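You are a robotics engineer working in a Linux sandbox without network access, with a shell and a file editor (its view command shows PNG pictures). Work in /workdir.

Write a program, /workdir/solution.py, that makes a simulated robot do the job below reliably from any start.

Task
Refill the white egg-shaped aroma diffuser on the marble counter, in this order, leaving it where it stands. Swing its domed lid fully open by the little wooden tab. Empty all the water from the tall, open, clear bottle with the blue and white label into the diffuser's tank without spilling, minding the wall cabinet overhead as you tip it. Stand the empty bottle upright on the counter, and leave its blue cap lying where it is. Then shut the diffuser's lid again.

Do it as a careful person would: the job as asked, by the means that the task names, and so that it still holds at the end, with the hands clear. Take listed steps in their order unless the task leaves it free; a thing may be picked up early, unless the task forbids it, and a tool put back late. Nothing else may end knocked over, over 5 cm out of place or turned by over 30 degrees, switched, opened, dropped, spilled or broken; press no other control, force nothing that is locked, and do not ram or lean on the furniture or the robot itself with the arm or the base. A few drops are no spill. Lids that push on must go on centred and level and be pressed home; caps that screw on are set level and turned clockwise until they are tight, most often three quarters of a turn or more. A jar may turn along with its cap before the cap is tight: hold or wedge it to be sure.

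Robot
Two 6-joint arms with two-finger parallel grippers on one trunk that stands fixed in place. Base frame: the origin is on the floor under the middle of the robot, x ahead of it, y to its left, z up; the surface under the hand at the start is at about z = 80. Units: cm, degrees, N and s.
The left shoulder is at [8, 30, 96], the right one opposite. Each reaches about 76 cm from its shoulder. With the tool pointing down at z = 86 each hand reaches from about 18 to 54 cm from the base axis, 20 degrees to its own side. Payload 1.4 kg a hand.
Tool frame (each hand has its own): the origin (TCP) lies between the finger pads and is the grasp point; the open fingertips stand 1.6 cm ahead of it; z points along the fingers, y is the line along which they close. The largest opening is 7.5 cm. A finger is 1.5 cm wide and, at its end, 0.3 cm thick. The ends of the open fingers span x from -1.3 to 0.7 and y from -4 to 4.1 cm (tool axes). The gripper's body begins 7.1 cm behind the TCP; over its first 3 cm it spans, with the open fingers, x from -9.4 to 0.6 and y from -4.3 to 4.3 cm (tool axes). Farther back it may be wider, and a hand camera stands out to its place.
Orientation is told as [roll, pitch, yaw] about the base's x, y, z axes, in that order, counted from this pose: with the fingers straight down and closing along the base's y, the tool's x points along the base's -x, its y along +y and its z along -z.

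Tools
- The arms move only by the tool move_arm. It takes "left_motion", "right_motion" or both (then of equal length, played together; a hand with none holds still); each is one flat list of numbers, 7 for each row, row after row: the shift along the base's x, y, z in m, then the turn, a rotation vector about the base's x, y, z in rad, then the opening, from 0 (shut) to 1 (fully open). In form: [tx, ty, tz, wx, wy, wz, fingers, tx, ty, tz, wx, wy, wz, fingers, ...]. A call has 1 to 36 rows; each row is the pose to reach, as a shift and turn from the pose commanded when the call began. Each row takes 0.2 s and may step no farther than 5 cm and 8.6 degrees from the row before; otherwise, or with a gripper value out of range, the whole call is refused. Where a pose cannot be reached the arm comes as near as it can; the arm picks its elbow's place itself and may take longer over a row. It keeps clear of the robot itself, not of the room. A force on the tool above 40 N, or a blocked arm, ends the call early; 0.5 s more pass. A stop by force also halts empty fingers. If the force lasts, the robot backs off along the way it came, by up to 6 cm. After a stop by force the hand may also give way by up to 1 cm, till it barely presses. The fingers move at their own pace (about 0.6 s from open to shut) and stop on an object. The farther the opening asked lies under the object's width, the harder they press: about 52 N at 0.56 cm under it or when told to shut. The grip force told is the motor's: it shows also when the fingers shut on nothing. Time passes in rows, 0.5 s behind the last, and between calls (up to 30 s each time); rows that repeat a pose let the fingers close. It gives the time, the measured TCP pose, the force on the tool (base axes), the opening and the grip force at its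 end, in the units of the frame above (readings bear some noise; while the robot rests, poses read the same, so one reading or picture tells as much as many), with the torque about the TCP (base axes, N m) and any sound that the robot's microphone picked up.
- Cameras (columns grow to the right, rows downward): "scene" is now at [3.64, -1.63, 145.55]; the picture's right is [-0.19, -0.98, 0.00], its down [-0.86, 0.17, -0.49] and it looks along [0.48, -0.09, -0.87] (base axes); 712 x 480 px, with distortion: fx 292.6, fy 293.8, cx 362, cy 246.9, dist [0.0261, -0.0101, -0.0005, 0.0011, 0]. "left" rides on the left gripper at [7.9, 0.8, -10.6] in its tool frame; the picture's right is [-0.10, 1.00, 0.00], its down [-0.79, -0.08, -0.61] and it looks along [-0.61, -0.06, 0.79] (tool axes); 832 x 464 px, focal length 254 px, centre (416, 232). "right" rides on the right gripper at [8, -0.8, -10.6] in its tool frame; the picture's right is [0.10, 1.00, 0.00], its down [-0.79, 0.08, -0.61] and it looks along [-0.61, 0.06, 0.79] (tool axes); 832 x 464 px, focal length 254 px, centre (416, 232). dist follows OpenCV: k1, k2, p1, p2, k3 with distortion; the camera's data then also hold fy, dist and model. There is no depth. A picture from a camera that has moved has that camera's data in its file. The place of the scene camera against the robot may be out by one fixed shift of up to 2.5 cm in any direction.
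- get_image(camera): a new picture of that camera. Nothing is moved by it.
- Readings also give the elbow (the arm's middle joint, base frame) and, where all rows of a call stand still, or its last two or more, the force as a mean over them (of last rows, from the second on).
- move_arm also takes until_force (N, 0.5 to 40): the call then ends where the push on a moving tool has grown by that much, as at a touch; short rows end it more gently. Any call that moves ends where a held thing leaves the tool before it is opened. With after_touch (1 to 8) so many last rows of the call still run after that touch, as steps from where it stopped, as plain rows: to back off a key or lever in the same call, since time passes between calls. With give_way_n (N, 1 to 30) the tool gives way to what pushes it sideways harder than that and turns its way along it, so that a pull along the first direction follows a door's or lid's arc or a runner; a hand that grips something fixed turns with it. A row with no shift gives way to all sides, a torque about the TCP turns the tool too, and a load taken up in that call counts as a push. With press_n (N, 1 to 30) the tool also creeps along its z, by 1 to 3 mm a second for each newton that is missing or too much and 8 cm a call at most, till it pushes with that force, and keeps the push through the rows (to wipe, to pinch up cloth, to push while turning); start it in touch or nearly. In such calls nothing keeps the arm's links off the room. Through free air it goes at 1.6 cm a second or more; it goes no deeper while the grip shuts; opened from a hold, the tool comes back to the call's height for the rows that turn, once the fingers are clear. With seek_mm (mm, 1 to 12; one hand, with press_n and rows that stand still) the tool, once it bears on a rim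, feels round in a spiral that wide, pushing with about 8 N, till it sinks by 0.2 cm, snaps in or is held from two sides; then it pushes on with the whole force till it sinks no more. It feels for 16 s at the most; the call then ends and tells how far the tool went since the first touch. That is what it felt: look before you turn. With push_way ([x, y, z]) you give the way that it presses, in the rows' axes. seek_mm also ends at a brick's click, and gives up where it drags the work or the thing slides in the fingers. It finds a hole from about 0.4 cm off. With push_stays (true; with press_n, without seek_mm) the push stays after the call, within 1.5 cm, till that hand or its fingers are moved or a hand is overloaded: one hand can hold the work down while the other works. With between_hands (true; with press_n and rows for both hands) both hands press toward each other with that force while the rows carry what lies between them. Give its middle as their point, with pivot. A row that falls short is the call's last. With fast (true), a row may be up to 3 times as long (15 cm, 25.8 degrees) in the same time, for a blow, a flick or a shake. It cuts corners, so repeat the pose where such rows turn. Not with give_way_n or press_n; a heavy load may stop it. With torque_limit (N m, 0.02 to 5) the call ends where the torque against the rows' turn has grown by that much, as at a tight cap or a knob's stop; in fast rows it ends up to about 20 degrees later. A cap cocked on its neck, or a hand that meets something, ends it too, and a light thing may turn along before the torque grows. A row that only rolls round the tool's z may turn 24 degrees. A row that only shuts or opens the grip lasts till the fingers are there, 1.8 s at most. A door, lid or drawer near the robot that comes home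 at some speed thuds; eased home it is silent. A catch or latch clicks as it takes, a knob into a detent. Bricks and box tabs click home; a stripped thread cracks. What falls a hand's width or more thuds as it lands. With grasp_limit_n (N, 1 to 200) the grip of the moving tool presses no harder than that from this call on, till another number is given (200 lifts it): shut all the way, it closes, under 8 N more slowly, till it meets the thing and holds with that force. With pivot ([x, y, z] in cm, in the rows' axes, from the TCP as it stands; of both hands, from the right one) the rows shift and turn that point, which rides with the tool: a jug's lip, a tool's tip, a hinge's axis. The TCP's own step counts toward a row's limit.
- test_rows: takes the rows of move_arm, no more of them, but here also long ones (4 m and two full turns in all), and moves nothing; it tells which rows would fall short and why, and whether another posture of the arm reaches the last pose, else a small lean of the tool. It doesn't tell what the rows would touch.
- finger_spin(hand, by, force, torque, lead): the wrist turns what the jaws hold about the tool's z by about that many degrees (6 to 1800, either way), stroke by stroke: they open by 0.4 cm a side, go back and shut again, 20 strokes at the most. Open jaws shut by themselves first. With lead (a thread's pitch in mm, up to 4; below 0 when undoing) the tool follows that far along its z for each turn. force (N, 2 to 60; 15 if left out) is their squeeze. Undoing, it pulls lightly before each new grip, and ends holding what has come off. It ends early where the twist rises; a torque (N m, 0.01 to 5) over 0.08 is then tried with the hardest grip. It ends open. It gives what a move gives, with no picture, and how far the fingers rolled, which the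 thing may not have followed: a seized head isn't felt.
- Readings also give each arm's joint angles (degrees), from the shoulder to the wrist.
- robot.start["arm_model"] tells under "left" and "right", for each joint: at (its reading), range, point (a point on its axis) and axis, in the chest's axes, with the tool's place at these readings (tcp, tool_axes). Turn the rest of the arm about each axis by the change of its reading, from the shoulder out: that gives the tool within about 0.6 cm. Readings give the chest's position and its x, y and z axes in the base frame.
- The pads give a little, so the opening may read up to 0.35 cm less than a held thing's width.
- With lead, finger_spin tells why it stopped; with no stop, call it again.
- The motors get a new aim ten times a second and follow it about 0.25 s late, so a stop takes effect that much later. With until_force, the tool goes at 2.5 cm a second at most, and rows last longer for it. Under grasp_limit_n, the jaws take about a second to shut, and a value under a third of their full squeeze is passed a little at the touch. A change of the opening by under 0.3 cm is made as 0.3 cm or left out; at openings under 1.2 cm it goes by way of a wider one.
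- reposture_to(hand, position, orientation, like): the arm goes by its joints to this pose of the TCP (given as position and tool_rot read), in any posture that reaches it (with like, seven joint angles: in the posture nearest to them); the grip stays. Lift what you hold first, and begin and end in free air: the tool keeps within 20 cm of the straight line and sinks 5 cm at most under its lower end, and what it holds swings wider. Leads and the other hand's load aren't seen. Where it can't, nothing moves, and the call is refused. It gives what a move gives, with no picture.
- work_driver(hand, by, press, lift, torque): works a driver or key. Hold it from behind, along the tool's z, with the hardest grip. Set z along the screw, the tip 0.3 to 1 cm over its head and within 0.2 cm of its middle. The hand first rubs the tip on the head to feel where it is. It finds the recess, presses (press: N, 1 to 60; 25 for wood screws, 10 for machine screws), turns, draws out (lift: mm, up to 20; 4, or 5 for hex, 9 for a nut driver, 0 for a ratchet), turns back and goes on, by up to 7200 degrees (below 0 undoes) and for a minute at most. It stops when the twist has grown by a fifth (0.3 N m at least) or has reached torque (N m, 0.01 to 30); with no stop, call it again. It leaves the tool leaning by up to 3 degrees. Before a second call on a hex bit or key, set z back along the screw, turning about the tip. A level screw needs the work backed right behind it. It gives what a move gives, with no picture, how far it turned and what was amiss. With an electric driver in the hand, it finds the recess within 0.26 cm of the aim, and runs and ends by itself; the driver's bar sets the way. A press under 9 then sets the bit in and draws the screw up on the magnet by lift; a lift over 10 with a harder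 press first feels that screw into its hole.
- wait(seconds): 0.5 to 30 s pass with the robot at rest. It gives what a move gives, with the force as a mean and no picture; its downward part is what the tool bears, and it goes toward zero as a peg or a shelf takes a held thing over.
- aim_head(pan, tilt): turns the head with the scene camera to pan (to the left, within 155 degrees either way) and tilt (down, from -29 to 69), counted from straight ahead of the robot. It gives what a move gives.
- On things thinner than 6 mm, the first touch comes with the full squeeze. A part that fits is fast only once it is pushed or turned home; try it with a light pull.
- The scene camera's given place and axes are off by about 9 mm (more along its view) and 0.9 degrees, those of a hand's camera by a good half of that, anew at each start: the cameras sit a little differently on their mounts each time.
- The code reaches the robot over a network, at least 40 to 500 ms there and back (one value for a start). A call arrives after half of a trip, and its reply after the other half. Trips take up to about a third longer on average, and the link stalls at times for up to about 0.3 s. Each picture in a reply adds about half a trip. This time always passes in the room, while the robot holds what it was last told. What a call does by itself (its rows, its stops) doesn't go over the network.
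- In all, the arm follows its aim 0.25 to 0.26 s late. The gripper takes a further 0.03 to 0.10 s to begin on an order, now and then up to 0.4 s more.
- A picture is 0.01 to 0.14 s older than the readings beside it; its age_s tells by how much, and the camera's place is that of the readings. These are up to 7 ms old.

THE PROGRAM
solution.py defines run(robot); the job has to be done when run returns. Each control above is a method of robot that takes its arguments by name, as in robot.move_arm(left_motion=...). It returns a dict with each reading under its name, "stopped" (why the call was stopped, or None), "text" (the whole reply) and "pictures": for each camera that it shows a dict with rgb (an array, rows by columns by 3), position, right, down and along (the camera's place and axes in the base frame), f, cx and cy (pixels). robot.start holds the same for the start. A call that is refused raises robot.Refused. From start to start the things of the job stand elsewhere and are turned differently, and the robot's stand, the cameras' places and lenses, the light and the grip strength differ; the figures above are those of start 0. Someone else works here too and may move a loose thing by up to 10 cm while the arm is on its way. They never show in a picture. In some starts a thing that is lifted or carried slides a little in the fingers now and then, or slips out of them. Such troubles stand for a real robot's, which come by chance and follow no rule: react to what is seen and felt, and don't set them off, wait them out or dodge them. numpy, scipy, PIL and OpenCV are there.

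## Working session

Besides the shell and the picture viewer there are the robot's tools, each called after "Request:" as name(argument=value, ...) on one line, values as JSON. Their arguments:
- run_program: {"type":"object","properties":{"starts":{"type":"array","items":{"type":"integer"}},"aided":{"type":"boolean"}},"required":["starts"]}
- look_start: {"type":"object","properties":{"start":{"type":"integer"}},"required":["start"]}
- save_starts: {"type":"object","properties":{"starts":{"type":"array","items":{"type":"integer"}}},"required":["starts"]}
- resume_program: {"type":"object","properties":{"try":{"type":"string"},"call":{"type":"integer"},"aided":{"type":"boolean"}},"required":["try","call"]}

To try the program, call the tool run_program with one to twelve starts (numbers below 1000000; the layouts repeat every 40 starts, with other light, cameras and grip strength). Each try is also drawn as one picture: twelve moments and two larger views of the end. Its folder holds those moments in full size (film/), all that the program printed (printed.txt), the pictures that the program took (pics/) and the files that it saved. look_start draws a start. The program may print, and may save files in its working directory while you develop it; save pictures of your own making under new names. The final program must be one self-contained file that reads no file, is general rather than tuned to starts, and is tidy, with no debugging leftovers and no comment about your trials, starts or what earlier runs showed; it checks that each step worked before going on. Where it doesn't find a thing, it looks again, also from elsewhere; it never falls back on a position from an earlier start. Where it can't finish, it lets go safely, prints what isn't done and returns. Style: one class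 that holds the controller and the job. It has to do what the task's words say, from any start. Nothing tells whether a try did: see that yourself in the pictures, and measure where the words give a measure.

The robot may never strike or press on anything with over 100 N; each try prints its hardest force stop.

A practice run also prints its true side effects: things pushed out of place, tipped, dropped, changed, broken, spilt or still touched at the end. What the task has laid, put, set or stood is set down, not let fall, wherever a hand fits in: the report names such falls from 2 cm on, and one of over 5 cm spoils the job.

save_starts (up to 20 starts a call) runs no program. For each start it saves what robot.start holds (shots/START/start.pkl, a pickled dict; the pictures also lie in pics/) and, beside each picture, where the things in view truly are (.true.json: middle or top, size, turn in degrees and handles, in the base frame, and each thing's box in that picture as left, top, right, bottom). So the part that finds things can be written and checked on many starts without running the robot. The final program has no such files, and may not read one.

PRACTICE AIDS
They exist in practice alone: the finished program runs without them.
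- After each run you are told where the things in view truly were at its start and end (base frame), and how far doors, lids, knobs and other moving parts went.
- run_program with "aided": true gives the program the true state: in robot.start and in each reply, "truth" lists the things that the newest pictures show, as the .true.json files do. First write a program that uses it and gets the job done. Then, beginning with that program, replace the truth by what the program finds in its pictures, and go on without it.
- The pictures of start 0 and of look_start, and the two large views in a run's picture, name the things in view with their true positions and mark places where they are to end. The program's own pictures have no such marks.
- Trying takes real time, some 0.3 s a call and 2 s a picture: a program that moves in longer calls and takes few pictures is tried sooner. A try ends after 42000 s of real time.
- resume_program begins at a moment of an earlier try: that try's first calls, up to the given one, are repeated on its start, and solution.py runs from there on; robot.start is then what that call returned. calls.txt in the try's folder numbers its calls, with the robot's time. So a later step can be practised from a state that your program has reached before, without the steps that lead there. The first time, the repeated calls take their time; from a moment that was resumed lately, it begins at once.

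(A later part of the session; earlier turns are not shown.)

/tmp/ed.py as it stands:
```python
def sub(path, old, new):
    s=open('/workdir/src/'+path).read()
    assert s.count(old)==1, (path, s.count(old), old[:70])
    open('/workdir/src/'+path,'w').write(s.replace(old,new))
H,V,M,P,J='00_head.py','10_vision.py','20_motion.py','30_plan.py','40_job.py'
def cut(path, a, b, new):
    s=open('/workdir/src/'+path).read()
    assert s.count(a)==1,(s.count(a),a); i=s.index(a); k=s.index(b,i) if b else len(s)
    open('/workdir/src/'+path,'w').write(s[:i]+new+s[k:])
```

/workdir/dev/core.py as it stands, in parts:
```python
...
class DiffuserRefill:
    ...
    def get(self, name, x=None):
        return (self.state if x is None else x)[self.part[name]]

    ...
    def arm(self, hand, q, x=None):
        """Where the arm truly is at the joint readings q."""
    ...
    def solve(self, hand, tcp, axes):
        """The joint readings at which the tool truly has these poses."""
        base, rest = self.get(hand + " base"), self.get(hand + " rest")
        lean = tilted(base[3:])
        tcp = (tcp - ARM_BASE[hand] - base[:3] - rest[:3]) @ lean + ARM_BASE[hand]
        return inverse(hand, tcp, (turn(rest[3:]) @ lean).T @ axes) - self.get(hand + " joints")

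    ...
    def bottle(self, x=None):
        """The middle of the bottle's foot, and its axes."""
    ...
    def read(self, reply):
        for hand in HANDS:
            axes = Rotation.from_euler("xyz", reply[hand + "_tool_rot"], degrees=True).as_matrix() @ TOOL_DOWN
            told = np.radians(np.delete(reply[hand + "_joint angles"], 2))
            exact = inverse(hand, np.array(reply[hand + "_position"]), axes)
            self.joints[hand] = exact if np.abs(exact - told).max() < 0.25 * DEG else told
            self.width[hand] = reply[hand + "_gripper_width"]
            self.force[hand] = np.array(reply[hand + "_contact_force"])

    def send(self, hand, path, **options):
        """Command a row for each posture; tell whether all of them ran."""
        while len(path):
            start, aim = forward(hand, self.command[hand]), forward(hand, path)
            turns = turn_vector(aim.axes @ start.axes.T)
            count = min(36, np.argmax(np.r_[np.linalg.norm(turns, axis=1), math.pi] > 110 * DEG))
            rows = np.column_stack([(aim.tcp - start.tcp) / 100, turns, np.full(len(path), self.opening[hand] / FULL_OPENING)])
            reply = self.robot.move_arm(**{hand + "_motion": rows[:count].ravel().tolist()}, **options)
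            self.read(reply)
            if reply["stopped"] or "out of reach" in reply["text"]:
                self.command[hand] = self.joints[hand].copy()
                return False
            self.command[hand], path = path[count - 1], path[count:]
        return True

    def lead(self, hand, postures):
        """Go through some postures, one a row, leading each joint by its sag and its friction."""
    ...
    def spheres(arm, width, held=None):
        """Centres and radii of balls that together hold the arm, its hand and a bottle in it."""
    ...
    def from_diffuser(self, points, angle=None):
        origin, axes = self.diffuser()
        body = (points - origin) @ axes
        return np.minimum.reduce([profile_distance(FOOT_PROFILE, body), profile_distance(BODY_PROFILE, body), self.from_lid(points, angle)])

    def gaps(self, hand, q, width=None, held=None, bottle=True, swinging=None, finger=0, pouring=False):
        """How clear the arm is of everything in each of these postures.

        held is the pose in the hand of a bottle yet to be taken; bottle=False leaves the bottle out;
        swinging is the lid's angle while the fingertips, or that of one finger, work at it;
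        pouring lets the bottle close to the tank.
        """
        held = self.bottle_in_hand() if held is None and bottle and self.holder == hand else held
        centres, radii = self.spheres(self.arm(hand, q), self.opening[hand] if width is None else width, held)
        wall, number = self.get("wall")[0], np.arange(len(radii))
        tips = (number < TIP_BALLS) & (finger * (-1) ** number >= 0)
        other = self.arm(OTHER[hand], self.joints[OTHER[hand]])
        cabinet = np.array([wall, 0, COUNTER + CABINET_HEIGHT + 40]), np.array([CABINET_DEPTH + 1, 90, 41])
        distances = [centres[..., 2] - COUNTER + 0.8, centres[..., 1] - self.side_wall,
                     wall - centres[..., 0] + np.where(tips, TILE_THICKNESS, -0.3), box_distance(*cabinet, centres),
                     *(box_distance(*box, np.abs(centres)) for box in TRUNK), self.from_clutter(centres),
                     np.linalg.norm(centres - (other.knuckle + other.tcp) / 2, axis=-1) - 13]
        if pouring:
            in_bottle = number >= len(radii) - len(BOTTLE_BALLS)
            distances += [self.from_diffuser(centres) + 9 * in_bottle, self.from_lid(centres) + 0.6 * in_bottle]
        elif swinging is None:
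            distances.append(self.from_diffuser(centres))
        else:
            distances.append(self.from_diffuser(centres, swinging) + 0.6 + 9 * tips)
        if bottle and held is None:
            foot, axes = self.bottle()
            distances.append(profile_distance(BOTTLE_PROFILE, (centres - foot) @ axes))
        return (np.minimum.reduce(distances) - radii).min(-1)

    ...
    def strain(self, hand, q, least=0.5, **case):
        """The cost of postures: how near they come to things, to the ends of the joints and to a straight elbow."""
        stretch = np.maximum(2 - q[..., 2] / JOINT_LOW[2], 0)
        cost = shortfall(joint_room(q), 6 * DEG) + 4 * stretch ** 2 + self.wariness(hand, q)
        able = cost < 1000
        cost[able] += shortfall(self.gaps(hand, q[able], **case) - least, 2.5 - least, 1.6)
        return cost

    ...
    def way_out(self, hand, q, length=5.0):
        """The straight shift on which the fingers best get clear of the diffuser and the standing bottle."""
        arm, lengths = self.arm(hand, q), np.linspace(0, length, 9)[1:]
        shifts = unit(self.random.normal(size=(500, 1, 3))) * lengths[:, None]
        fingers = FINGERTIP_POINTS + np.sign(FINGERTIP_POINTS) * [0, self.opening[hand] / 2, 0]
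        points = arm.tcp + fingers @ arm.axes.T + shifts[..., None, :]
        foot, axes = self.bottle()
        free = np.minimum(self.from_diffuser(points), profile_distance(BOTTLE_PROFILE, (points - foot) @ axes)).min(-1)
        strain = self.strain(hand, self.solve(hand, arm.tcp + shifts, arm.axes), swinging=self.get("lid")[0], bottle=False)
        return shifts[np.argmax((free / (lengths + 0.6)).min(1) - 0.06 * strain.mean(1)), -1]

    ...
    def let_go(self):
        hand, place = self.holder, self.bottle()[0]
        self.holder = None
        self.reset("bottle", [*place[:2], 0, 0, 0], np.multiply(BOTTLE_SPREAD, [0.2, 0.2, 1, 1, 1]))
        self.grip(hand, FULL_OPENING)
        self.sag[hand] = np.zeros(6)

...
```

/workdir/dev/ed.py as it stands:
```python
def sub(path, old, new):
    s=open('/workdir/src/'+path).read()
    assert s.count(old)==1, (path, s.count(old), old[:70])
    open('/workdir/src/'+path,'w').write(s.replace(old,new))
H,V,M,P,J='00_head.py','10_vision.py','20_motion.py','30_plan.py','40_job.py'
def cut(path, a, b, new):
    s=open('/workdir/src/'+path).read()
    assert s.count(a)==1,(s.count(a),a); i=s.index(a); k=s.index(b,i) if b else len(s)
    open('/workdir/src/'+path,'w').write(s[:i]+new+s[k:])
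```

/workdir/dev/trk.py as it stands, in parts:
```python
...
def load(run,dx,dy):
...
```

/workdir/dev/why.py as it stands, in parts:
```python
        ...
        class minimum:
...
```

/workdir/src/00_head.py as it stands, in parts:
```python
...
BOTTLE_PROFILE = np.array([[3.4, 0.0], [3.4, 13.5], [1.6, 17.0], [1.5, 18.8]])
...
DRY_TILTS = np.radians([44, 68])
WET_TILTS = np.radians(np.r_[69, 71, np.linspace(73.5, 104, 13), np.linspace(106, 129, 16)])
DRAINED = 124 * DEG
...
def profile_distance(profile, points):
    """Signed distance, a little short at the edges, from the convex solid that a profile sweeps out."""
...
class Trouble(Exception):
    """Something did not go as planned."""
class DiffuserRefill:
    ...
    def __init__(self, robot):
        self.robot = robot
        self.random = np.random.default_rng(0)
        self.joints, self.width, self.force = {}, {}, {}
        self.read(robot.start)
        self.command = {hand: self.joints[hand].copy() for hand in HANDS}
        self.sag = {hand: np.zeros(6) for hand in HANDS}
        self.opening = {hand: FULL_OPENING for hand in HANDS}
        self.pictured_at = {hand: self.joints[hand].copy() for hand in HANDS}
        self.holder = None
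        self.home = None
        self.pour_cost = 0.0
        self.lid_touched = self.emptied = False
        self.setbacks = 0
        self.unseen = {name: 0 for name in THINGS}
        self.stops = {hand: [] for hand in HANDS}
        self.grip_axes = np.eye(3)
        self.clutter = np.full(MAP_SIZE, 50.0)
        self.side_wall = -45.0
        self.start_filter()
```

```bash
cd /workdir; cat > dev/e1.py <<'E'
from ed import *
sub(H,"np.linspace(106, 129, 16)","np.linspace(105.5, 112, 6), np.linspace(113.6, 129, 11)")
cut(P,"        foot, axes = self.bottle()\n        free = np.minimum(","        strain = self.strain(hand, self.solve(hand, arm.tcp + shifts",
"""        centres, radii = self.spheres(arm, self.opening[hand])
        free = np.minimum(self.from_diffuser(points).min(-1), (self.from_bottle(centres + shifts[..., None, :]) - radii).min(-1) + 0.4)
""")
sub(P,'"""The straight shift on which the fingers best get clear of the diffuser and the standing bottle."""','"""The straight shift that best gets the fingers clear of the diffuser, and the arm of the standing bottle."""')
sub(P,"""            foot, axes = self.bottle()
            distances.append(profile_distance(BOTTLE_PROFILE, (centres - foot) @ axes))
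""","""            distances.append(self.from_bottle(centres))
""")
sub(P,"""    def gaps(self,""","""    def from_bottle(self, points):
        foot, axes = self.bottle()
        return profile_distance(BOTTLE_PROFILE, (points - foot) @ axes)

    def gaps(self,""")
sub(M,"""            self.force[hand] = np.array(reply[hand + "_contact_force"])
""","")
sub(V,"self.joints, self.width, self.force = {}, {}, {}","self.joints, self.width = {}, {}") if "self.force" in open('/workdir/src/'+V).read() else sub(H,"self.joints, self.width, self.force = {}, {}, {}","self.joints, self.width = {}, {}")
sub(M,"""                self.command[hand] = self.joints[hand].copy()
                return False
""","""                self.command[hand] = self.joints[hand].copy()
                if self.holder == hand and "left the tool" in reply["text"]:
                    self.let_go()
                    raise Trouble("the bottle slipped out of the fingers")
                return False
""")
E
cd dev; python3 e1.py; cd ..; grep -n "self.force" src/*.py dev/x3.py; python3 - <<'E'
import pickle,glob,numpy as np
L=pickle.load(open('/workdir/runs/028_start67/log.pkl','rb')); print(L[154][2]['text'][:200], '|', L[154][2]['stopped'])
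for f in sorted(glob.glob('/workdir/runs/*/log.pkl')):
    try: L=pickle.load(open(f,'rb'))
    except Exception as e: continue
    last={}; w={'left':0,'right':0}
    for i,(n,k,r) in enumerate(L):
        for h in w:
            if h+'_gripper_width' in r: w[h]=r[h+'_gripper_width']
        held=any(5.5<v<6.9 for v in w.values())
        if r.get('stopped'): print(f[14:-8],i,r['stopped'][:90])
        for t in r.get('truth',[]):
            if 'centre' not in t or 'lid' in t['name']: continue
            c=np.array(t['centre'])
            if t['name'] in last and np.linalg.norm(c-last[t['name']])>2 and not(held and t['name']=='distilled water bottle'): print(f[14:-8],i,t['name'],last[t['name']],c,t.get('tilt'))
            last[t['name']]=c
E
```

```text
clock: 253.2
left_position: [26.9, 25.61, 107.69]
left_tool_rot: [-14.4, -47.1, -0.6]
left_contact_force: [0.6, -1.2, 2.3]
left_torque: [0.03, 0.04, 0.04]
left_gripper_width: 0.0
left_grasp_force: 38. | stopped in row 6 (right hand): the held thing left the tool; the commanded pose is now the measured one
012_start22 10 make-up brush [ 64.8 -46.7  87.4] [ 66.  -42.7  88.4] 100
012_start22 10 make-up brush [ 66.  -42.7  88.4] [ 64.8 -46.7  87.4] 80
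012_start22 11 make-up brush [ 64.8 -46.7  87.4] [ 66.  -42.7  88.4] 100
012_start22 11 make-up brush [ 66.  -42.7  88.4] [ 64.8 -46.7  87.4] 80
012_start22 12 make-up brush [ 64.8 -46.7  87.4] [ 66.  -42.7  88.4] 100
012_start22 12 make-up brush [ 66.  -42.7  88.4] [ 64.8 -46.7  87.4] 80
012_start22 23 make-up brush [ 64.8 -46.7  87.4] [ 66.  -42.7  88.4] 100
012_start22 37 make-up brush [ 66.  -42.7  88.4] [ 67.4 -46.1  87.4] 59
012_start22 38 make-up brush [ 67.4 -46.1  87.4] [ 66.  -42.7  88.4] 100
012_start22 38 make-up brush [ 66.  -42.7  88.4] [ 67.4 -46.1  87.4] 59
012_start22 38 make-up brush [ 67.4 -46.1  87.4] [ 64.8 -46.7  87.4] 80
012_start22 39 make-up brush [ 64.8 -46.7  87.4] [ 66.  -42.7  88.4] 100
012_start22 39 make-up brush [ 66.  -42.7  88.4] [ 67.4 -46.1  87.4] 59
012_start22 39 make-up brush [ 67.4 -46.1  87.4] [ 64.8 -46.7  87.4] 80
012_start22 40 make-up brush [ 64.8 -46.7  87.4] [ 66.  -42.7  88.4] 100
012_start22 40 make-up brush [ 66.  -42.7  88.4] [ 67.4 -46.1  87.4] 59
012_start22 40 make-up brush [ 67.4 -46.1  87.4] [ 64.8 -46.7  87.4] 80
012_start22 41 make-up brush [ 64.8 -46.7  87.4] [ 66.  -42.7  88.4] 100
012_start22 42 make-up brush [ 66.  -42.7  88.4] [ 64.8 -46.7  87.4] 80
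012_start22 43 make-up brush [ 64.8 -46.7  87.4] [ 66.  -42.7  88.4] 100
012_start22 43 make-up brush [ 66.  -42.7  88.4] [ 64.8 -46.7  87.4] 80
012_start22 44 make-up brush [ 64.8 -46.7  87.4] [ 66.  -42.7  88.4] 100
012_start22 44 make-up brush [ 66.  -42.7  88.4] [ 64.8 -46.7  87.4] 80
012_start22 45 make-up brush [ 64.8 -46.7  87.4] [ 66.  -42.7  88.4] 100
012_start22 45 make-up brush [ 66.  -42.7  88.4] [ 64.8 -46.7  87.4] 80
012_start22 46 make-up brush [ 64.8 -46.7  87.4] [ 66.  -42.7  88.4] 100
012_start22 46 make-up brush [ 66.  -42.7  88.4] [ 64.8 -46.7  87.4] 80
012_start22 54 make-up brush [ 64.8 -46.7  87.4] [ 66.  -42.7  88.4] 100
012_start22 65 make-up brush [ 66.  -42.7  88.4] [ 67.4 -46.1  87.4] 59
012_start22 66 make-up brush [ 67.4 -46.1  87.4] [ 66.  -42.7  88.4] 100
012_start22 66 make-up brush [ 66.  -42.7  88.4] [ 67.4 -46.1  87.4] 59
012_start22 67 make-up brush [ 67.4 -46.1  87.4] [ 66.  -42.7  88.4] 100
012_start22 67 make-up brush [ 66.  -42.7  88.4] [ 67.4 -46.1  87.4] 59
012_start22 67 make-up brush [ 67.4 -46.1  87.4] [ 64.8 -46.7  87.4] 80
012_start22 68 make-up brush [ 64.8 -46.7  87.4] [ 66.  -42.7  88.4] 100
012_start22 68 make-up brush [ 66.  -42.7  88.4] [ 67.4 -46.1  87.4] 59
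012_start22 68 make-up brush [ 67.4 -46.1  87.4] [ 64.8 -46.7  87.4] 80
012_start22 69 make-up brush [ 64.8 -46.7  87.4] [ 66.  -42.7  88.4] 100
012_start22 69 make-up brush [ 66.  -42.7  88.4] [ 67.4 -46.1  87.4] 59
012_start22 69 make-up brush [ 67.4 -46.1  87.4] [ 64.8 -46.7  87.4] 80
012_start22 70 make-up brush [ 64.8 -46.7  87.4] [ 66.  -42.7  88.4] 100
012_start22 70 make-up brush [ 66.  -42.7  88.4] [ 67.4 -46.1  87.4] 59
012_start22 70 make-up brush [ 67.4 -46.1  87.4] [ 64.8 -46.7  87.4] 80
012_start22 71 make-up brush [ 64.8 -46.7  87.4] [ 66.  -42.7  88.4] 100
012_start22 71 make-up brush [ 66.  -42.7  88.4] [ 67.4 -46.1  87.4] 59
012_start22 71 make-up brush [ 67.4 -46.1  87.4] [ 64.8 -46.7  87.4] 80
012_start22 72 make-up brush [ 64.8 -46.7  87.4] [ 66.  -42.7  88.4] 100
012_start22 73 make-up brush [ 66.  -42.7  88.4] [ 64.8 -46.7  87.4] 80
012_start22 74 make-up brush [ 64.8 -46.7  87.4] [ 66.  -42.7  88.4] 100
012_start22 74 make-up brush [ 66.  -42.7  88.4] [ 64.8 -46.7  87.4] 80
012_start22 75 make-up brush [ 64.8 -46.7  87.4] [ 66.  -42.7  88.4] 100
012_start22 75 make-up brush [ 66.  -42.7  88.4] [ 64.8 -46.7  87.4] 80
012_start22 76 make-up brush [ 64.8 -46.7  87.4] [ 66.  -42.7  88.4] 100
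012_start22 76 make-up brush [ 66.  -42.7  88.4] [ 64.8 -46.7  87.4] 80
012_start22 77 make-up brush [ 64.8 -46.7  87.4] [ 66.  -42.7  88.4] 100
012_start22 77 make-up brush [ 66.  -42.7  88.4] [ 64.8 -46.7  87.4] 80
012_start22 78 make-up brush [ 64.8 -46.7  87.4] [ 66.  -42.7  88.4] 100
012_start22 78 make-up brush [ 66.  -42.7  88.4] [ 64.8 -46.7  87.4] 80
012_start22 98 make-up brush [ 64.8 -46.7  87.4] [ 66.  -42.7  88.4] 100
012_start22 98 make-up brush [ 66.  -42.7  88.4] [ 64.8 -46.7  87.4] 80
012_start22 99 make-up brush [ 64.8 -46.7  87.4] [ 66.  -42.7  88.4] 100
012_start22 99 make-up brush [ 66.  -42.7  88.4] [ 64.8 -46.7  87.4] 80
012_start22 100 make-up brush [ 64.8 -46.7  87.4] [ 66.  -42.7  88.4] 100
012_start22 100 make-up brush [ 66.  -42.7  88.4] [ 64.8 -46.7  87.4] 80
012_start22 101 make-up brush [ 64.8 -46.7  87.4] [ 66.  -42.7  88.4] 100
012_start22 101 make-up brush [ 66.  -42.7  88.4] [ 64.8 -46.7  87.4] 80
012_start22 102 make-up brush [ 64.8 -46.7  87.4] [ 66.  -42.7  88.4] 100
012_start22 102 make-up brush [ 66.  -42.7  88.4] [ 64.8 -46.7  87.4] 80
012_start22 103 make-up brush [ 64.8 -46.7  87.4] [ 66.  -42.7  88.4] 100
012_start22 103 make-up brush [ 66.  -42.7  88.4] [ 64.8 -46.7  87.4] 80
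012_start22 104 make-up brush [ 64.8 -46.7  87.4] [ 66.  -42.7  88.4] 100
012_start22 104 make-up brush [ 66.  -42.7  88.4] [ 64.8 -46.7  87.4] 80
012_start22 105 make-up brush [ 64.8 -46.7  87.4] [ 66.  -42.7  88.4] 100
012_start22 105 make-up brush [ 66.  -42.7  88.4] [ 64.8 -46.7  87.4] 80
014_start9 0 make-up brush [ 61.  -47.7  88.4] [ 59.8 -51.7  87.4] 80
014_start9 0 make-up brush [ 59.8 -51.7  87.4] [ 62.4 -51.1  87.4] 59
014_start9 1 make-up brush [ 62.4 -51.1  87.4] [ 61.  -47.7  88.4] 100
014_start9 1 make-up brush [ 61.  -47.7  88.4] [ 59.8 -51.7  87.4] 80
014_start9 1 make-up brush [ 59.8 -51.7  87.4] [ 62.4 -51.1  87.4] 59
014_start9 2 make-up brush [ 62.4 -51.1  87.4] [ 61.  -47.7  88.4] 100
014_start9 2 make-up brush [ 61.  -47.7  88.4] [ 59.8 -51.7  87.4] 80
014_start9 2 make-up brush [ 59.8 -51.7  87.4] [ 62.4 -51.1  87.4] 59
014_start9 3 make-up brush [ 62.4 -51.1  87.4] [ 61.  -47.7  88.4] 100
014_start9 3 make-up brush [ 61.  -47.7  88.4] [ 59.8 -51.7  87.4] 80
014_start9 3 make-up brush [ 59.8 -51.7  87.4] [ 62.4 -51.1  87.4] 59
016_start8 0 make-up brush [ 59.8 -41.7  87.4] [ 62.4 -41.1  87.4] 59
016_start8 1 make-up brush [ 62.4 -41.1  87.4] [ 59.8 -41.7  87.4] 80
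016_start8 1 make-up brush [ 59.8 -41.7  87.4] [ 62.4 -41.1  87.4] 59
016_start8 2 make-up brush [ 62.4 -41.1  87.4] [ 59.8 -41.7  87.4] 80
017_start8 0 make-up brush [ 61.  -37.7  88.4] [ 62.4 -41.1  87.4] 59
017_start8 1 make-up brush [ 62.4 -41.1  87.4] [ 61.  -37.7  88.4] 100
017_start8 1 make-up brush [ 61.  -37.7  88.4] [ 62.4 -41.1  87.4] 59
017_start8 2 make-up brush [ 62.4 -41.1  87.4] [ 61.  -37.7  88.4] 100
017_start8 2 make-up brush [ 61.  -37.7  88.4] [ 62.4 -41.1  87.4] 59
017_start8 3 make-up brush [ 62.4 -41.1  87.4] [ 61.  -37.7  88.4] 100
017_start8 3 make-up brush [ 61.  -37.7  88.4] [ 62.4 -41.1  87.4] 59
017_start8 4 make-up brush [ 62.4 -41.1  87.4] [ 61.  -37.7  88.4] 100
017_start8 4 make-up brush [ 61.  -37.7  88.4] [ 62.4 -41.1  87.4] 59
017_start8 5 make-up brush [ 62.4 -41.1  87.4] [ 61.  -37.7  88.4] 100
017_start8 5 make-up brush [ 61.  -37.7  88.4] [ 62.4 -41.1  87.4] 59
017_start8 6 make-up brush [ 62.4 -41.1  87.4] [ 61.  -37.7  88.4] 100
017_start8 6 make-up brush [ 61.  -37.7  88.4] [ 62.4 -41.1  87.4] 59
017_start8 7 make-up brush [ 62.4 -41.1  87.4] [ 61.  -37.7  88.4] 100
017_start8 7 make-up brush [ 61.  -37.7  88.4] [ 62.4 -41.1  87.4] 59
017_start8 8 make-up brush [ 62.4 -41.1  87.4] [ 61.  -37.7  88.4] 100
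017_start8 8 make-up brush [ 61.  -37.7  88.4] [ 62.4 -41.1  87.4] 59
018_start8 0 make-up brush [ 61.  -37.7  88.4] [ 62.4 -41.1  87.4] 59
018_start8 1 make-up brush [ 62.4 -41.1  87.4] [ 61.  -37.7  88.4] 100
018_start8 1 make-up brush [ 61.  -37.7  88.4] [ 62.4 -41.1  87.4] 59
018_start8 2 make-up brush [ 62.4 -41.1  87.4] [ 61.  -37.7  88.4] 100
018_start8 2 make-up brush [ 61.  -37.7  88.4] [ 62.4 -41.1  87.4] 59
018_start8 3 make-up brush [ 62.4 -41.1  87.4] [ 61.  -37.7  88.4] 100
018_start8 3 make-up brush [ 61.  -37.7  88.4] [ 62.4 -41.1  87.4] 59
018_start8 4 make-up brush [ 62.4 -41.1  87.4] [ 61.  -37.7  88.4] 100
018_start8 4 make-up brush [ 61.  -37.7  88.4] [ 59.8 -41.7  87.4] 80
018_start8 5 make-up brush [ 59.8 -41.7  87.4] [ 61.  -37.7  88.4] 100
018_start8 5 make-up brush [ 61.  -37.7  88.4] [ 62.4 -41.1  87.4] 59
018_start8 6 make-up brush [ 62.4 -41.1  87.4] [ 61.  -37.7  88.4] 100
018_start8 6 make-up brush [ 61.  -37.7  88.4] [ 62.4 -41.1  87.4] 59
018_start8 7 make-up brush [ 62.4 -41.1  87.4] [ 61.  -37.7  88.4] 100
018_start8 7 make-up brush [ 61.  -37.7  88.4] [ 62.4 -41.1  87.4] 59
018_start8 8 make-up brush [ 62.4 -41.1  87.4] [ 61.  -37.7  88.4] 100
018_start8 8 make-up brush [ 61.  -37.7  88.4] [ 62.4 -41.1  87.4] 59
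019_start8 0 make-up brush [ 61.  -37.7  88.4] [ 62.4 -41.1  87.4] 59
019_start8 1 make-up brush [ 62.4 -41.1  87.4] [ 61.  -37.7  88.4] 100
019_start8 1 make-up brush [ 61.  -37.7  88.4] [ 62.4 -41.1  87.4] 59
019_start8 2 make-up brush [ 62.4 -41.1  87.4] [ 61.  -37.7  88.4] 100
019_start8 2 make-up brush [ 61.  -37.7  88.4] [ 62.4 -41.1  87.4] 59
019_start8 3 make-up brush [ 62.4 -41.1  87.4] [ 61.  -37.7  88.4] 100
019_start8 3 make-up brush [ 61.  -37.7  88.4] [ 62.4 -41.1  87.4] 59
019_start8 4 make-up brush [ 62.4 -41.1  87.4] [ 61.  -37.7  88.4] 100
019_start8 4 make-up brush [ 61.  -37.7  88.4] [ 62.4 -41.1  87.4] 59
019_start8 5 make-up brush [ 62.4 -41.1  87.4] [ 61.  -37.7  88.4] 100
019_start8 5 make-up brush [ 61.  -37.7  88.4] [ 62.4 -41.1  87.4] 59
019_start8 6 make-up brush [ 62.4 -41.1  87.4] [ 61.  -37.7  88.4] 100
019_start8 6 make-up brush [ 61.  -37.7  88.4] [ 62.4 -41.1  87.4] 59
019_start8 7 make-up brush [ 62.4 -41.1  87.4] [ 61.  -37.7  88.4] 100
019_start8 7 make-up brush [ 61.  -37.7  88.4] [ 62.4 -41.1  87.4] 59
019_start8 8 make-up brush [ 62.4 -41.1  87.4] [ 61.  -37.7  88.4] 100
019_start8 8 make-up brush [ 61.  -37.7  88.4] [ 62.4 -41.1  87.4] 59
022_start33 8 make-up brush [ 59.8 -41.7  87.4] [ 61.  -37.7  88.4] 100
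023_start1 0 make-up brush [ 61.  -47.7  88.4] [ 59.8 -51.7  87.4] 80
023_start1 1 make-up brush [ 59.8 -51.7  87.4] [ 61.  -47.7  88.4] 100
023_start1 1 make-up brush [ 61.  -47.7  88.4] [ 59.8 -51.7  87.4] 80
023_start1 2 make-up brush [ 59.8 -51.7  87.4] [ 61.  -47.7  88.4] 100
023_start1 2 make-up brush [ 61.  -47.7  88.4] [ 59.8 -51.7  87.4] 80
023_start1 3 make-up brush [ 59.8 -51.7  87.4] [ 61.  -47.7  88.4] 100
023_start1 3 make-up brush [ 61.  -47.7  88.4] [ 59.8 -51.7  87.4] 80
023_start1 4 make-up brush [ 59.8 -51.7  87.4] [ 61.  -47.7  88.4] 100
023_start1 4 make-up brush [ 61.  -47.7  88.4] [ 59.8 -51.7  87.4] 80
023_start1 5 make-up brush [ 59.8 -51.7  87.4] [ 61.  -47.7  88.4] 100
023_start1 5 make-up brush [ 61.  -47.7  88.4] [ 59.8 -51.7  87.4] 80
023_start1 5 make-up brush [ 59.8 -51.7  87.4] [ 62.4 -51.1  87.4] 59
023_start1 6 make-up brush [ 62.4 -51.1  87.4] [ 61.  -47.7  88.4] 100
023_start1 6 make-up brush [ 61.  -47.7  88.4] [ 59.8 -51.7  87.4] 80
023_start1 6 make-up brush [ 59.8 -51.7  87.4] [ 62.4 -51.1  87.4] 59
023_start1 8 make-up brush [ 62.4 -51.1  87.4] [ 61.  -47.7  88.4] 100
023_start1 8 make-up brush [ 61.  -47.7  88.4] [ 59.8 -51.7  87.4] 80
023_start1 9 make-up brush [ 59.8 -51.7  87.4] [ 61.  -47.7  88.4] 100
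023_start1 9 make-up brush [ 61.  -47.7  88.4] [ 59.8 -51.7  87.4] 80
023_start1 10 make-up brush [ 59.8 -51.7  87.4] [ 61.  -47.7  88.4] 100
023_start1 10 make-up brush [ 61.  -47.7  88.4] [ 59.8 -51.7  87.4] 80
023_start1 11 make-up brush [ 59.8 -51.7  87.4] [ 61.  -47.7  88.4] 100
023_start1 11 make-up brush [ 61.  -47.7  88.4] [ 59.8 -51.7  87.4] 80
023_start1 12 make-up brush [ 59.8 -51.7  87.4] [ 61.  -47.7  88.4] 100
023_start1 12 make-up brush [ 61.  -47.7  88.4] [ 59.8 -51.7  87.4] 80
023_start1 55 aroma diffuser cord [ 65.7 -15.1  91.9] [ 65.2 -14.6  89.9] None
023_start1 56 make-up brush [ 59.8 -51.7  87.4] [ 61.  -47.7  88.4] 100
023_start1 74 make-up brush [ 61.  -47.7  88.4] [ 62.4 -51.1  87.4] 59
023_start1 75 make-up brush [ 62.4 -51.1  87.4] [ 61.  -47.7  88.4] 100
023_start1 75 make-up brush [ 61.  -47.7  88.4] [ 62.4 -51.1  87.4] 59
023_start1 76 make-up brush [ 62.4 -51.1  87.4] [ 61.  -47.7  88.4] 100
023_start1 109 aroma diffuser cord [ 66.5 -15.5  91.8] [ 65.3 -14.6  90.4] None
023_start1 110 make-up brush [ 61.  -47.7  88.4] [ 59.8 -51.7  87.4] 80
023_start1 111 make-up brush [ 59.8 -51.7  87.4] [ 61.  -47.7  88.4] 100
023_start1 111 make-up brush [ 61.  -47.7  88.4] [ 59.8 -51.7  87.4] 80
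023_start1 112 make-up brush [ 59.8 -51.7  87.4] [ 61.  -47.7  88.4] 100
023_start1 112 make-up brush [ 61.  -47.7  88.4] [ 59.8 -51.7  87.4] 80
023_start1 113 make-up brush [ 59.8 -51.7  87.4] [ 61.  -47.7  88.4] 100
023_start1 113 make-up brush [ 61.  -47.7  88.4] [ 59.8 -51.7  87.4] 80
023_start1 114 make-up brush [ 59.8 -51.7  87.4] [ 61.  -47.7  88.4] 100
023_start1 114 make-up brush [ 61.  -47.7  88.4] [ 59.8 -51.7  87.4] 80
023_start1 115 make-up brush [ 59.8 -51.7  87.4] [ 61.  -47.7  88.4] 100
023_start1 115 make-up brush [ 61.  -47.7  88.4] [ 59.8 -51.7  87.4] 80
023_start1 127 make-up brush [ 59.8 -51.7  87.4] [ 61.  -47.7  88.4] 100
023_start1 150 aroma diffuser cord [ 66.4 -15.7  93.8] [ 63.5 -13.5  94.1] None
023_start1 151 aroma diffuser cord [ 63.5 -13.5  94.1] [ 63.8 -12.8  91.4] None
023_start1 167 make-up brush [ 61.  -47.7  88.4] [ 62.4 -51.1  87.4] 59
023_start1 168 make-up brush [ 62.4 -51.1  87.4] [ 61.  -47.7  88.4] 100
023_start1 168 make-up brush [ 61.  -47.7  88.4] [ 62.4 -51.1  87.4] 59
023_start1 169 make-up brush [ 62.4 -51.1  87.4] [ 61.  -47.7  88.4] 100
023_start1 169 make-up brush [ 61.  -47.7  88.4] [ 62.4 -51.1  87.4] 59
023_start1 170 make-up brush [ 62.4 -51.1  87.4] [ 61.  -47.7  88.4] 100
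023_start1 170 make-up brush [ 61.  -47.7  88.4] [ 62.4 -51.1  87.4] 59
023_start1 171 make-up brush [ 62.4 -51.1  87.4] [ 61.  -47.7  88.4] 100
023_start1 171 make-up brush [ 61.  -47.7  88.4] [ 62.4 -51.1  87.4] 59
023_start1 172 make-up brush [ 62.4 -51.1  87.4] [ 61.  -47.7  88.4] 100
023_start1 172 make-up brush [ 61.  -47.7  88.4] [ 62.4 -51.1  87.4] 59
023_start1 173 make-up brush [ 62.4 -51.1  87.4] [ 61.  -47.7  88.4] 100
023_start1 173 make-up brush [ 61.  -47.7  88.4] [ 62.4 -51.1  87.4] 59
023_start1 174 make-up brush [ 62.4 -51.1  87.4] [ 61.  -47.7  88.4] 100
023_start1 174 make-up brush [ 61.  -47.7  88.4] [ 62.4 -51.1  87.4] 59
023_start1 175 make-up brush [ 62.4 -51.1  87.4] [ 61.  -47.7  88.4] 100
023_start1 175 make-up brush [ 61.  -47.7  88.4] [ 62.4 -51.1  87.4] 59
023_start1 176 make-up brush [ 62.4 -51.1  87.4] [ 61.  -47.7  88.4] 100
< truncated lines 213-8142 >
... [ 59.8 -41.7  87.4] 80
028_start73 85 make-up brush [ 59.8 -41.7  87.4] [ 61.  -37.7  88.4] 100
028_start73 85 make-up brush [ 61.  -37.7  88.4] [ 59.8 -41.7  87.4] 80
028_start73 86 make-up brush [ 59.8 -41.7  87.4] [ 61.  -37.7  88.4] 100
028_start73 86 make-up brush [ 61.  -37.7  88.4] [ 59.8 -41.7  87.4] 80
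028_start73 87 make-up brush [ 59.8 -41.7  87.4] [ 61.  -37.7  88.4] 100
028_start73 87 make-up brush [ 61.  -37.7  88.4] [ 59.8 -41.7  87.4] 80
028_start73 88 make-up brush [ 59.8 -41.7  87.4] [ 61.  -37.7  88.4] 100
028_start73 88 make-up brush [ 61.  -37.7  88.4] [ 59.8 -41.7  87.4] 80
028_start73 89 make-up brush [ 59.8 -41.7  87.4] [ 61.  -37.7  88.4] 100
028_start73 109 make-up brush [ 61.  -37.7  88.4] [ 59.8 -41.7  87.4] 80
028_start73 110 make-up brush [ 59.8 -41.7  87.4] [ 61.  -37.7  88.4] 100
028_start73 113 make-up brush [ 61.  -37.7  88.4] [ 59.8 -41.7  87.4] 80
028_start73 114 make-up brush [ 59.8 -41.7  87.4] [ 61.  -37.7  88.4] 100
028_start73 114 make-up brush [ 61.  -37.7  88.4] [ 59.8 -41.7  87.4] 80
028_start73 115 make-up brush [ 59.8 -41.7  87.4] [ 61.  -37.7  88.4] 100
028_start73 115 make-up brush [ 61.  -37.7  88.4] [ 59.8 -41.7  87.4] 80
028_start73 116 make-up brush [ 59.8 -41.7  87.4] [ 61.  -37.7  88.4] 100
028_start73 116 make-up brush [ 61.  -37.7  88.4] [ 59.8 -41.7  87.4] 80
028_start73 117 make-up brush [ 59.8 -41.7  87.4] [ 61.  -37.7  88.4] 100
028_start73 117 make-up brush [ 61.  -37.7  88.4] [ 59.8 -41.7  87.4] 80
028_start73 118 make-up brush [ 59.8 -41.7  87.4] [ 61.  -37.7  88.4] 100
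028_start73 119 make-up brush [ 61.  -37.7  88.4] [ 59.8 -41.7  87.4] 80
028_start73 119 make-up brush [ 59.8 -41.7  87.4] [ 61.  -37.7  88.4] 100
028_start73 120 make-up brush [ 61.  -37.7  88.4] [ 59.8 -41.7  87.4] 80
028_start73 120 make-up brush [ 59.8 -41.7  87.4] [ 61.  -37.7  88.4] 100
028_start73 121 make-up brush [ 61.  -37.7  88.4] [ 59.8 -41.7  87.4] 80
028_start73 121 make-up brush [ 59.8 -41.7  87.4] [ 61.  -37.7  88.4] 100
028_start73 122 make-up brush [ 61.  -37.7  88.4] [ 59.8 -41.7  87.4] 80
028_start73 122 make-up brush [ 59.8 -41.7  87.4] [ 61.  -37.7  88.4] 100
028_start73 123 make-up brush [ 61.  -37.7  88.4] [ 59.8 -41.7  87.4] 80
028_start73 123 make-up brush [ 59.8 -41.7  87.4] [ 61.  -37.7  88.4] 100
028_start73 124 make-up brush [ 61.  -37.7  88.4] [ 59.8 -41.7  87.4] 80
028_start73 124 make-up brush [ 59.8 -41.7  87.4] [ 62.4 -41.1  87.4] 59
028_start73 125 make-up brush [ 62.4 -41.1  87.4] [ 61.  -37.7  88.4] 100
028_start73 125 make-up brush [ 61.  -37.7  88.4] [ 59.8 -41.7  87.4] 80
028_start73 125 make-up brush [ 59.8 -41.7  87.4] [ 62.4 -41.1  87.4] 59
028_start73 126 make-up brush [ 62.4 -41.1  87.4] [ 61.  -37.7  88.4] 100
028_start73 126 make-up brush [ 61.  -37.7  88.4] [ 59.8 -41.7  87.4] 80
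028_start73 126 make-up brush [ 59.8 -41.7  87.4] [ 62.4 -41.1  87.4] 59
028_start73 127 make-up brush [ 62.4 -41.1  87.4] [ 61.  -37.7  88.4] 100
028_start73 127 make-up brush [ 61.  -37.7  88.4] [ 59.8 -41.7  87.4] 80
028_start73 127 make-up brush [ 59.8 -41.7  87.4] [ 62.4 -41.1  87.4] 59
028_start73 128 make-up brush [ 62.4 -41.1  87.4] [ 61.  -37.7  88.4] 100
028_start73 128 make-up brush [ 61.  -37.7  88.4] [ 59.8 -41.7  87.4] 80
028_start73 128 make-up brush [ 59.8 -41.7  87.4] [ 62.4 -41.1  87.4] 59
028_start73 129 make-up brush [ 62.4 -41.1  87.4] [ 61.  -37.7  88.4] 100
028_start73 129 make-up brush [ 61.  -37.7  88.4] [ 59.8 -41.7  87.4] 80
028_start73 129 make-up brush [ 59.8 -41.7  87.4] [ 62.4 -41.1  87.4] 59
028_start73 130 make-up brush [ 62.4 -41.1  87.4] [ 61.  -37.7  88.4] 100
028_start73 130 make-up brush [ 61.  -37.7  88.4] [ 59.8 -41.7  87.4] 80
028_start73 130 make-up brush [ 59.8 -41.7  87.4] [ 62.4 -41.1  87.4] 59
028_start73 131 make-up brush [ 62.4 -41.1  87.4] [ 61.  -37.7  88.4] 100
028_start73 131 make-up brush [ 61.  -37.7  88.4] [ 59.8 -41.7  87.4] 80
028_start73 131 make-up brush [ 59.8 -41.7  87.4] [ 62.4 -41.1  87.4] 59
028_start73 132 make-up brush [ 62.4 -41.1  87.4] [ 61.  -37.7  88.4] 100
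028_start73 132 make-up brush [ 61.  -37.7  88.4] [ 59.8 -41.7  87.4] 80
028_start73 132 make-up brush [ 59.8 -41.7  87.4] [ 62.4 -41.1  87.4] 59
028_start73 133 make-up brush [ 62.4 -41.1  87.4] [ 61.  -37.7  88.4] 100
028_start73 133 make-up brush [ 61.  -37.7  88.4] [ 59.8 -41.7  87.4] 80
028_start73 133 make-up brush [ 59.8 -41.7  87.4] [ 62.4 -41.1  87.4] 59
028_start73 134 make-up brush [ 62.4 -41.1  87.4] [ 61.  -37.7  88.4] 100
028_start73 134 make-up brush [ 61.  -37.7  88.4] [ 59.8 -41.7  87.4] 80
028_start73 134 make-up brush [ 59.8 -41.7  87.4] [ 62.4 -41.1  87.4] 59
028_start73 135 make-up brush [ 62.4 -41.1  87.4] [ 61.  -37.7  88.4] 100
028_start73 135 make-up brush [ 61.  -37.7  88.4] [ 59.8 -41.7  87.4] 80
028_start73 135 make-up brush [ 59.8 -41.7  87.4] [ 62.4 -41.1  87.4] 59
028_start73 136 make-up brush [ 62.4 -41.1  87.4] [ 61.  -37.7  88.4] 100
028_start73 136 make-up brush [ 61.  -37.7  88.4] [ 59.8 -41.7  87.4] 80
028_start73 136 make-up brush [ 59.8 -41.7  87.4] [ 62.4 -41.1  87.4] 59
028_start73 137 make-up brush [ 62.4 -41.1  87.4] [ 61.  -37.7  88.4] 100
028_start73 137 make-up brush [ 61.  -37.7  88.4] [ 59.8 -41.7  87.4] 80
028_start73 137 make-up brush [ 59.8 -41.7  87.4] [ 62.4 -41.1  87.4] 59
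028_start73 138 make-up brush [ 62.4 -41.1  87.4] [ 61.  -37.7  88.4] 100
028_start73 138 make-up brush [ 61.  -37.7  88.4] [ 59.8 -41.7  87.4] 80
028_start73 138 make-up brush [ 59.8 -41.7  87.4] [ 62.4 -41.1  87.4] 59
028_start73 139 make-up brush [ 62.4 -41.1  87.4] [ 61.  -37.7  88.4] 100
028_start73 139 make-up brush [ 61.  -37.7  88.4] [ 59.8 -41.7  87.4] 80
028_start73 139 make-up brush [ 59.8 -41.7  87.4] [ 62.4 -41.1  87.4] 59
028_start73 140 make-up brush [ 62.4 -41.1  87.4] [ 61.  -37.7  88.4] 100
028_start73 140 make-up brush [ 61.  -37.7  88.4] [ 59.8 -41.7  87.4] 80
028_start73 140 make-up brush [ 59.8 -41.7  87.4] [ 62.4 -41.1  87.4] 59
028_start73 141 make-up brush [ 62.4 -41.1  87.4] [ 61.  -37.7  88.4] 100
028_start73 141 make-up brush [ 61.  -37.7  88.4] [ 59.8 -41.7  87.4] 80
028_start73 141 make-up brush [ 59.8 -41.7  87.4] [ 62.4 -41.1  87.4] 59
028_start73 142 make-up brush [ 62.4 -41.1  87.4] [ 61.  -37.7  88.4] 100
028_start73 142 make-up brush [ 61.  -37.7  88.4] [ 59.8 -41.7  87.4] 80
028_start73 142 make-up brush [ 59.8 -41.7  87.4] [ 62.4 -41.1  87.4] 59
028_start73 143 make-up brush [ 62.4 -41.1  87.4] [ 61.  -37.7  88.4] 100
028_start73 143 make-up brush [ 61.  -37.7  88.4] [ 59.8 -41.7  87.4] 80
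028_start73 143 make-up brush [ 59.8 -41.7  87.4] [ 62.4 -41.1  87.4] 59
028_start73 144 make-up brush [ 62.4 -41.1  87.4] [ 61.  -37.7  88.4] 100
028_start73 144 make-up brush [ 61.  -37.7  88.4] [ 59.8 -41.7  87.4] 80
028_start73 144 make-up brush [ 59.8 -41.7  87.4] [ 62.4 -41.1  87.4] 59
028_start73 145 make-up brush [ 62.4 -41.1  87.4] [ 61.  -37.7  88.4] 100
028_start73 145 make-up brush [ 61.  -37.7  88.4] [ 59.8 -41.7  87.4] 80
028_start73 145 make-up brush [ 59.8 -41.7  87.4] [ 62.4 -41.1  87.4] 59
028_start73 146 make-up brush [ 62.4 -41.1  87.4] [ 61.  -37.7  88.4] 100
028_start73 146 make-up brush [ 61.  -37.7  88.4] [ 59.8 -41.7  87.4] 80
028_start73 146 make-up brush [ 59.8 -41.7  87.4] [ 62.4 -41.1  87.4] 59
028_start73 147 make-up brush [ 62.4 -41.1  87.4] [ 61.  -37.7  88.4] 100
028_start73 147 make-up brush [ 61.  -37.7  88.4] [ 59.8 -41.7  87.4] 80
028_start73 147 make-up brush [ 59.8 -41.7  87.4] [ 62.4 -41.1  87.4] 59
028_start73 148 make-up brush [ 62.4 -41.1  87.4] [ 61.  -37.7  88.4] 100
028_start73 148 make-up brush [ 61.  -37.7  88.4] [ 59.8 -41.7  87.4] 80
028_start73 148 make-up brush [ 59.8 -41.7  87.4] [ 62.4 -41.1  87.4] 59
028_start73 149 make-up brush [ 62.4 -41.1  87.4] [ 61.  -37.7  88.4] 100
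028_start73 149 make-up brush [ 61.  -37.7  88.4] [ 59.8 -41.7  87.4] 80
028_start73 149 make-up brush [ 59.8 -41.7  87.4] [ 62.4 -41.1  87.4] 59
028_start73 150 make-up brush [ 62.4 -41.1  87.4] [ 61.  -37.7  88.4] 100
028_start73 150 make-up brush [ 61.  -37.7  88.4] [ 59.8 -41.7  87.4] 80
028_start73 150 make-up brush [ 59.8 -41.7  87.4] [ 62.4 -41.1  87.4] 59
028_start73 151 make-up brush [ 62.4 -41.1  87.4] [ 61.  -37.7  88.4] 100
028_start73 151 make-up brush [ 61.  -37.7  88.4] [ 59.8 -41.7  87.4] 80
028_start73 151 make-up brush [ 59.8 -41.7  87.4] [ 62.4 -41.1  87.4] 59
028_start73 152 make-up brush [ 62.4 -41.1  87.4] [ 61.  -37.7  88.4] 100
028_start73 152 make-up brush [ 61.  -37.7  88.4] [ 59.8 -41.7  87.4] 80
028_start73 152 make-up brush [ 59.8 -41.7  87.4] [ 62.4 -41.1  87.4] 59
028_start73 153 make-up brush [ 62.4 -41.1  87.4] [ 61.  -37.7  88.4] 100
028_start73 153 make-up brush [ 61.  -37.7  88.4] [ 59.8 -41.7  87.4] 80
028_start73 153 make-up brush [ 59.8 -41.7  87.4] [ 62.4 -41.1  87.4] 59
028_start73 154 make-up brush [ 62.4 -41.1  87.4] [ 61.  -37.7  88.4] 100
028_start73 154 make-up brush [ 61.  -37.7  88.4] [ 59.8 -41.7  87.4] 80
028_start73 154 make-up brush [ 59.8 -41.7  87.4] [ 62.4 -41.1  87.4] 59
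028_start73 155 make-up brush [ 62.4 -41.1  87.4] [ 61.  -37.7  88.4] 100
028_start73 155 make-up brush [ 61.  -37.7  88.4] [ 59.8 -41.7  87.4] 80
028_start73 155 make-up brush [ 59.8 -41.7  87.4] [ 62.4 -41.1  87.4] 59
028_start73 156 make-up brush [ 62.4 -41.1  87.4] [ 61.  -37.7  88.4] 100
028_start73 156 make-up brush [ 61.  -37.7  88.4] [ 62.4 -41.1  87.4] 59
028_start73 156 make-up brush [ 62.4 -41.1  87.4] [ 59.8 -41.7  87.4] 80
028_start73 157 make-up brush [ 59.8 -41.7  87.4] [ 61.  -37.7  88.4] 100
028_start73 157 make-up brush [ 61.  -37.7  88.4] [ 62.4 -41.1  87.4] 59
028_start73 157 make-up brush [ 62.4 -41.1  87.4] [ 59.8 -41.7  87.4] 80
028_start73 158 make-up brush [ 59.8 -41.7  87.4] [ 61.  -37.7  88.4] 100
028_start73 158 make-up brush [ 61.  -37.7  88.4] [ 62.4 -41.1  87.4] 59
028_start73 158 make-up brush [ 62.4 -41.1  87.4] [ 59.8 -41.7  87.4] 80
028_start73 159 make-up brush [ 59.8 -41.7  87.4] [ 61.  -37.7  88.4] 100
028_start73 159 make-up brush [ 61.  -37.7  88.4] [ 62.4 -41.1  87.4] 59
028_start73 159 make-up brush [ 62.4 -41.1  87.4] [ 59.8 -41.7  87.4] 80
028_start73 160 make-up brush [ 59.8 -41.7  87.4] [ 61.  -37.7  88.4] 100
028_start73 160 make-up brush [ 61.  -37.7  88.4] [ 62.4 -41.1  87.4] 59
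028_start73 160 make-up brush [ 62.4 -41.1  87.4] [ 59.8 -41.7  87.4] 80
028_start73 161 make-up brush [ 59.8 -41.7  87.4] [ 61.  -37.7  88.4] 100
028_start73 161 make-up brush [ 61.  -37.7  88.4] [ 62.4 -41.1  87.4] 59
028_start73 161 make-up brush [ 62.4 -41.1  87.4] [ 59.8 -41.7  87.4] 80
028_start73 162 make-up brush [ 59.8 -41.7  87.4] [ 61.  -37.7  88.4] 100
028_start73 162 make-up brush [ 61.  -37.7  88.4] [ 62.4 -41.1  87.4] 59
028_start73 162 make-up brush [ 62.4 -41.1  87.4] [ 59.8 -41.7  87.4] 80
028_start73 163 make-up brush [ 59.8 -41.7  87.4] [ 61.  -37.7  88.4] 100
028_start73 163 make-up brush [ 61.  -37.7  88.4] [ 62.4 -41.1  87.4] 59
028_start73 163 make-up brush [ 62.4 -41.1  87.4] [ 59.8 -41.7  87.4] 80
028_start73 164 make-up brush [ 59.8 -41.7  87.4] [ 61.  -37.7  88.4] 100
028_start73 164 make-up brush [ 61.  -37.7  88.4] [ 62.4 -41.1  87.4] 59
028_start73 164 make-up brush [ 62.4 -41.1  87.4] [ 59.8 -41.7  87.4] 80
028_start73 165 make-up brush [ 59.8 -41.7  87.4] [ 61.  -37.7  88.4] 100
028_start73 165 make-up brush [ 61.  -37.7  88.4] [ 62.4 -41.1  87.4] 59
028_start73 165 make-up brush [ 62.4 -41.1  87.4] [ 59.8 -41.7  87.4] 80
028_start73 166 make-up brush [ 59.8 -41.7  87.4] [ 61.  -37.7  88.4] 100
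028_start73 166 make-up brush [ 61.  -37.7  88.4] [ 62.4 -41.1  87.4] 59
028_start73 166 make-up brush [ 62.4 -41.1  87.4] [ 59.8 -41.7  87.4] 80
028_start73 167 make-up brush [ 59.8 -41.7  87.4] [ 61.  -37.7  88.4] 100
028_start73 167 make-up brush [ 61.  -37.7  88.4] [ 62.4 -41.1  87.4] 59
028_start73 167 make-up brush [ 62.4 -41.1  87.4] [ 59.8 -41.7  87.4] 80
028_start73 168 make-up brush [ 59.8 -41.7  87.4] [ 61.  -37.7  88.4] 100
028_start73 168 make-up brush [ 61.  -37.7  88.4] [ 62.4 -41.1  87.4] 59
028_start73 168 make-up brush [ 62.4 -41.1  87.4] [ 59.8 -41.7  87.4] 80
028_start73 169 make-up brush [ 59.8 -41.7  87.4] [ 61.  -37.7  88.4] 100
028_start73 169 make-up brush [ 61.  -37.7  88.4] [ 62.4 -41.1  87.4] 59
028_start73 169 make-up brush [ 62.4 -41.1  87.4] [ 59.8 -41.7  87.4] 80
028_start73 170 make-up brush [ 59.8 -41.7  87.4] [ 61.  -37.7  88.4] 100
028_start73 170 make-up brush [ 61.  -37.7  88.4] [ 62.4 -41.1  87.4] 59
028_start73 170 make-up brush [ 62.4 -41.1  87.4] [ 59.8 -41.7  87.4] 80
028_start73 171 make-up brush [ 59.8 -41.7  87.4] [ 61.  -37.7  88.4] 100
028_start73 171 make-up brush [ 61.  -37.7  88.4] [ 62.4 -41.1  87.4] 59
028_start73 171 make-up brush [ 62.4 -41.1  87.4] [ 59.8 -41.7  87.4] 80
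028_start73 172 make-up brush [ 59.8 -41.7  87.4] [ 61.  -37.7  88.4] 100
028_start73 172 make-up brush [ 61.  -37.7  88.4] [ 62.4 -41.1  87.4] 59
028_start73 172 make-up brush [ 62.4 -41.1  87.4] [ 59.8 -41.7  87.4] 80
028_start73 173 make-up brush [ 59.8 -41.7  87.4] [ 61.  -37.7  88.4] 100
028_start73 173 make-up brush [ 61.  -37.7  88.4] [ 62.4 -41.1  87.4] 59
028_start73 173 make-up brush [ 62.4 -41.1  87.4] [ 59.8 -41.7  87.4] 80
028_start73 174 make-up brush [ 59.8 -41.7  87.4] [ 61.  -37.7  88.4] 100
028_start73 174 make-up brush [ 61.  -37.7  88.4] [ 62.4 -41.1  87.4] 59
028_start73 174 make-up brush [ 62.4 -41.1  87.4] [ 59.8 -41.7  87.4] 80
028_start73 175 make-up brush [ 59.8 -41.7  87.4] [ 61.  -37.7  88.4] 100
028_start73 175 make-up brush [ 61.  -37.7  88.4] [ 62.4 -41.1  87.4] 59
028_start73 175 make-up brush [ 62.4 -41.1  87.4] [ 59.8 -41.7  87.4] 80
028_start73 176 make-up brush [ 59.8 -41.7  87.4] [ 61.  -37.7  88.4] 100
028_start73 176 make-up brush [ 61.  -37.7  88.4] [ 62.4 -41.1  87.4] 59
028_start73 176 make-up brush [ 62.4 -41.1  87.4] [ 59.8 -41.7  87.4] 80
028_start73 177 make-up brush [ 59.8 -41.7  87.4] [ 61.  -37.7  88.4] 100
028_start73 177 make-up brush [ 61.  -37.7  88.4] [ 62.4 -41.1  87.4] 59
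028_start73 177 make-up brush [ 62.4 -41.1  87.4] [ 59.8 -41.7  87.4] 80
028_start73 178 make-up brush [ 59.8 -41.7  87.4] [ 61.  -37.7  88.4] 100
028_start73 178 make-up brush [ 61.  -37.7  88.4] [ 62.4 -41.1  87.4] 59
028_start73 178 make-up brush [ 62.4 -41.1  87.4] [ 59.8 -41.7  87.4] 80
028_start73 179 make-up brush [ 59.8 -41.7  87.4] [ 61.  -37.7  88.4] 100
028_start73 180 make-up brush [ 61.  -37.7  88.4] [ 59.8 -41.7  87.4] 80
028_start73 180 make-up brush [ 59.8 -41.7  87.4] [ 61.  -37.7  88.4] 100
028_start73 181 make-up brush [ 61.  -37.7  88.4] [ 59.8 -41.7  87.4] 80
028_start73 181 make-up brush [ 59.8 -41.7  87.4] [ 61.  -37.7  88.4] 100
028_start73 182 make-up brush [ 61.  -37.7  88.4] [ 59.8 -41.7  87.4] 80
028_start73 182 make-up brush [ 59.8 -41.7  87.4] [ 61.  -37.7  88.4] 100
028_start73 183 make-up brush [ 61.  -37.7  88.4] [ 59.8 -41.7  87.4] 80
028_start73 183 make-up brush [ 59.8 -41.7  87.4] [ 61.  -37.7  88.4] 100
```

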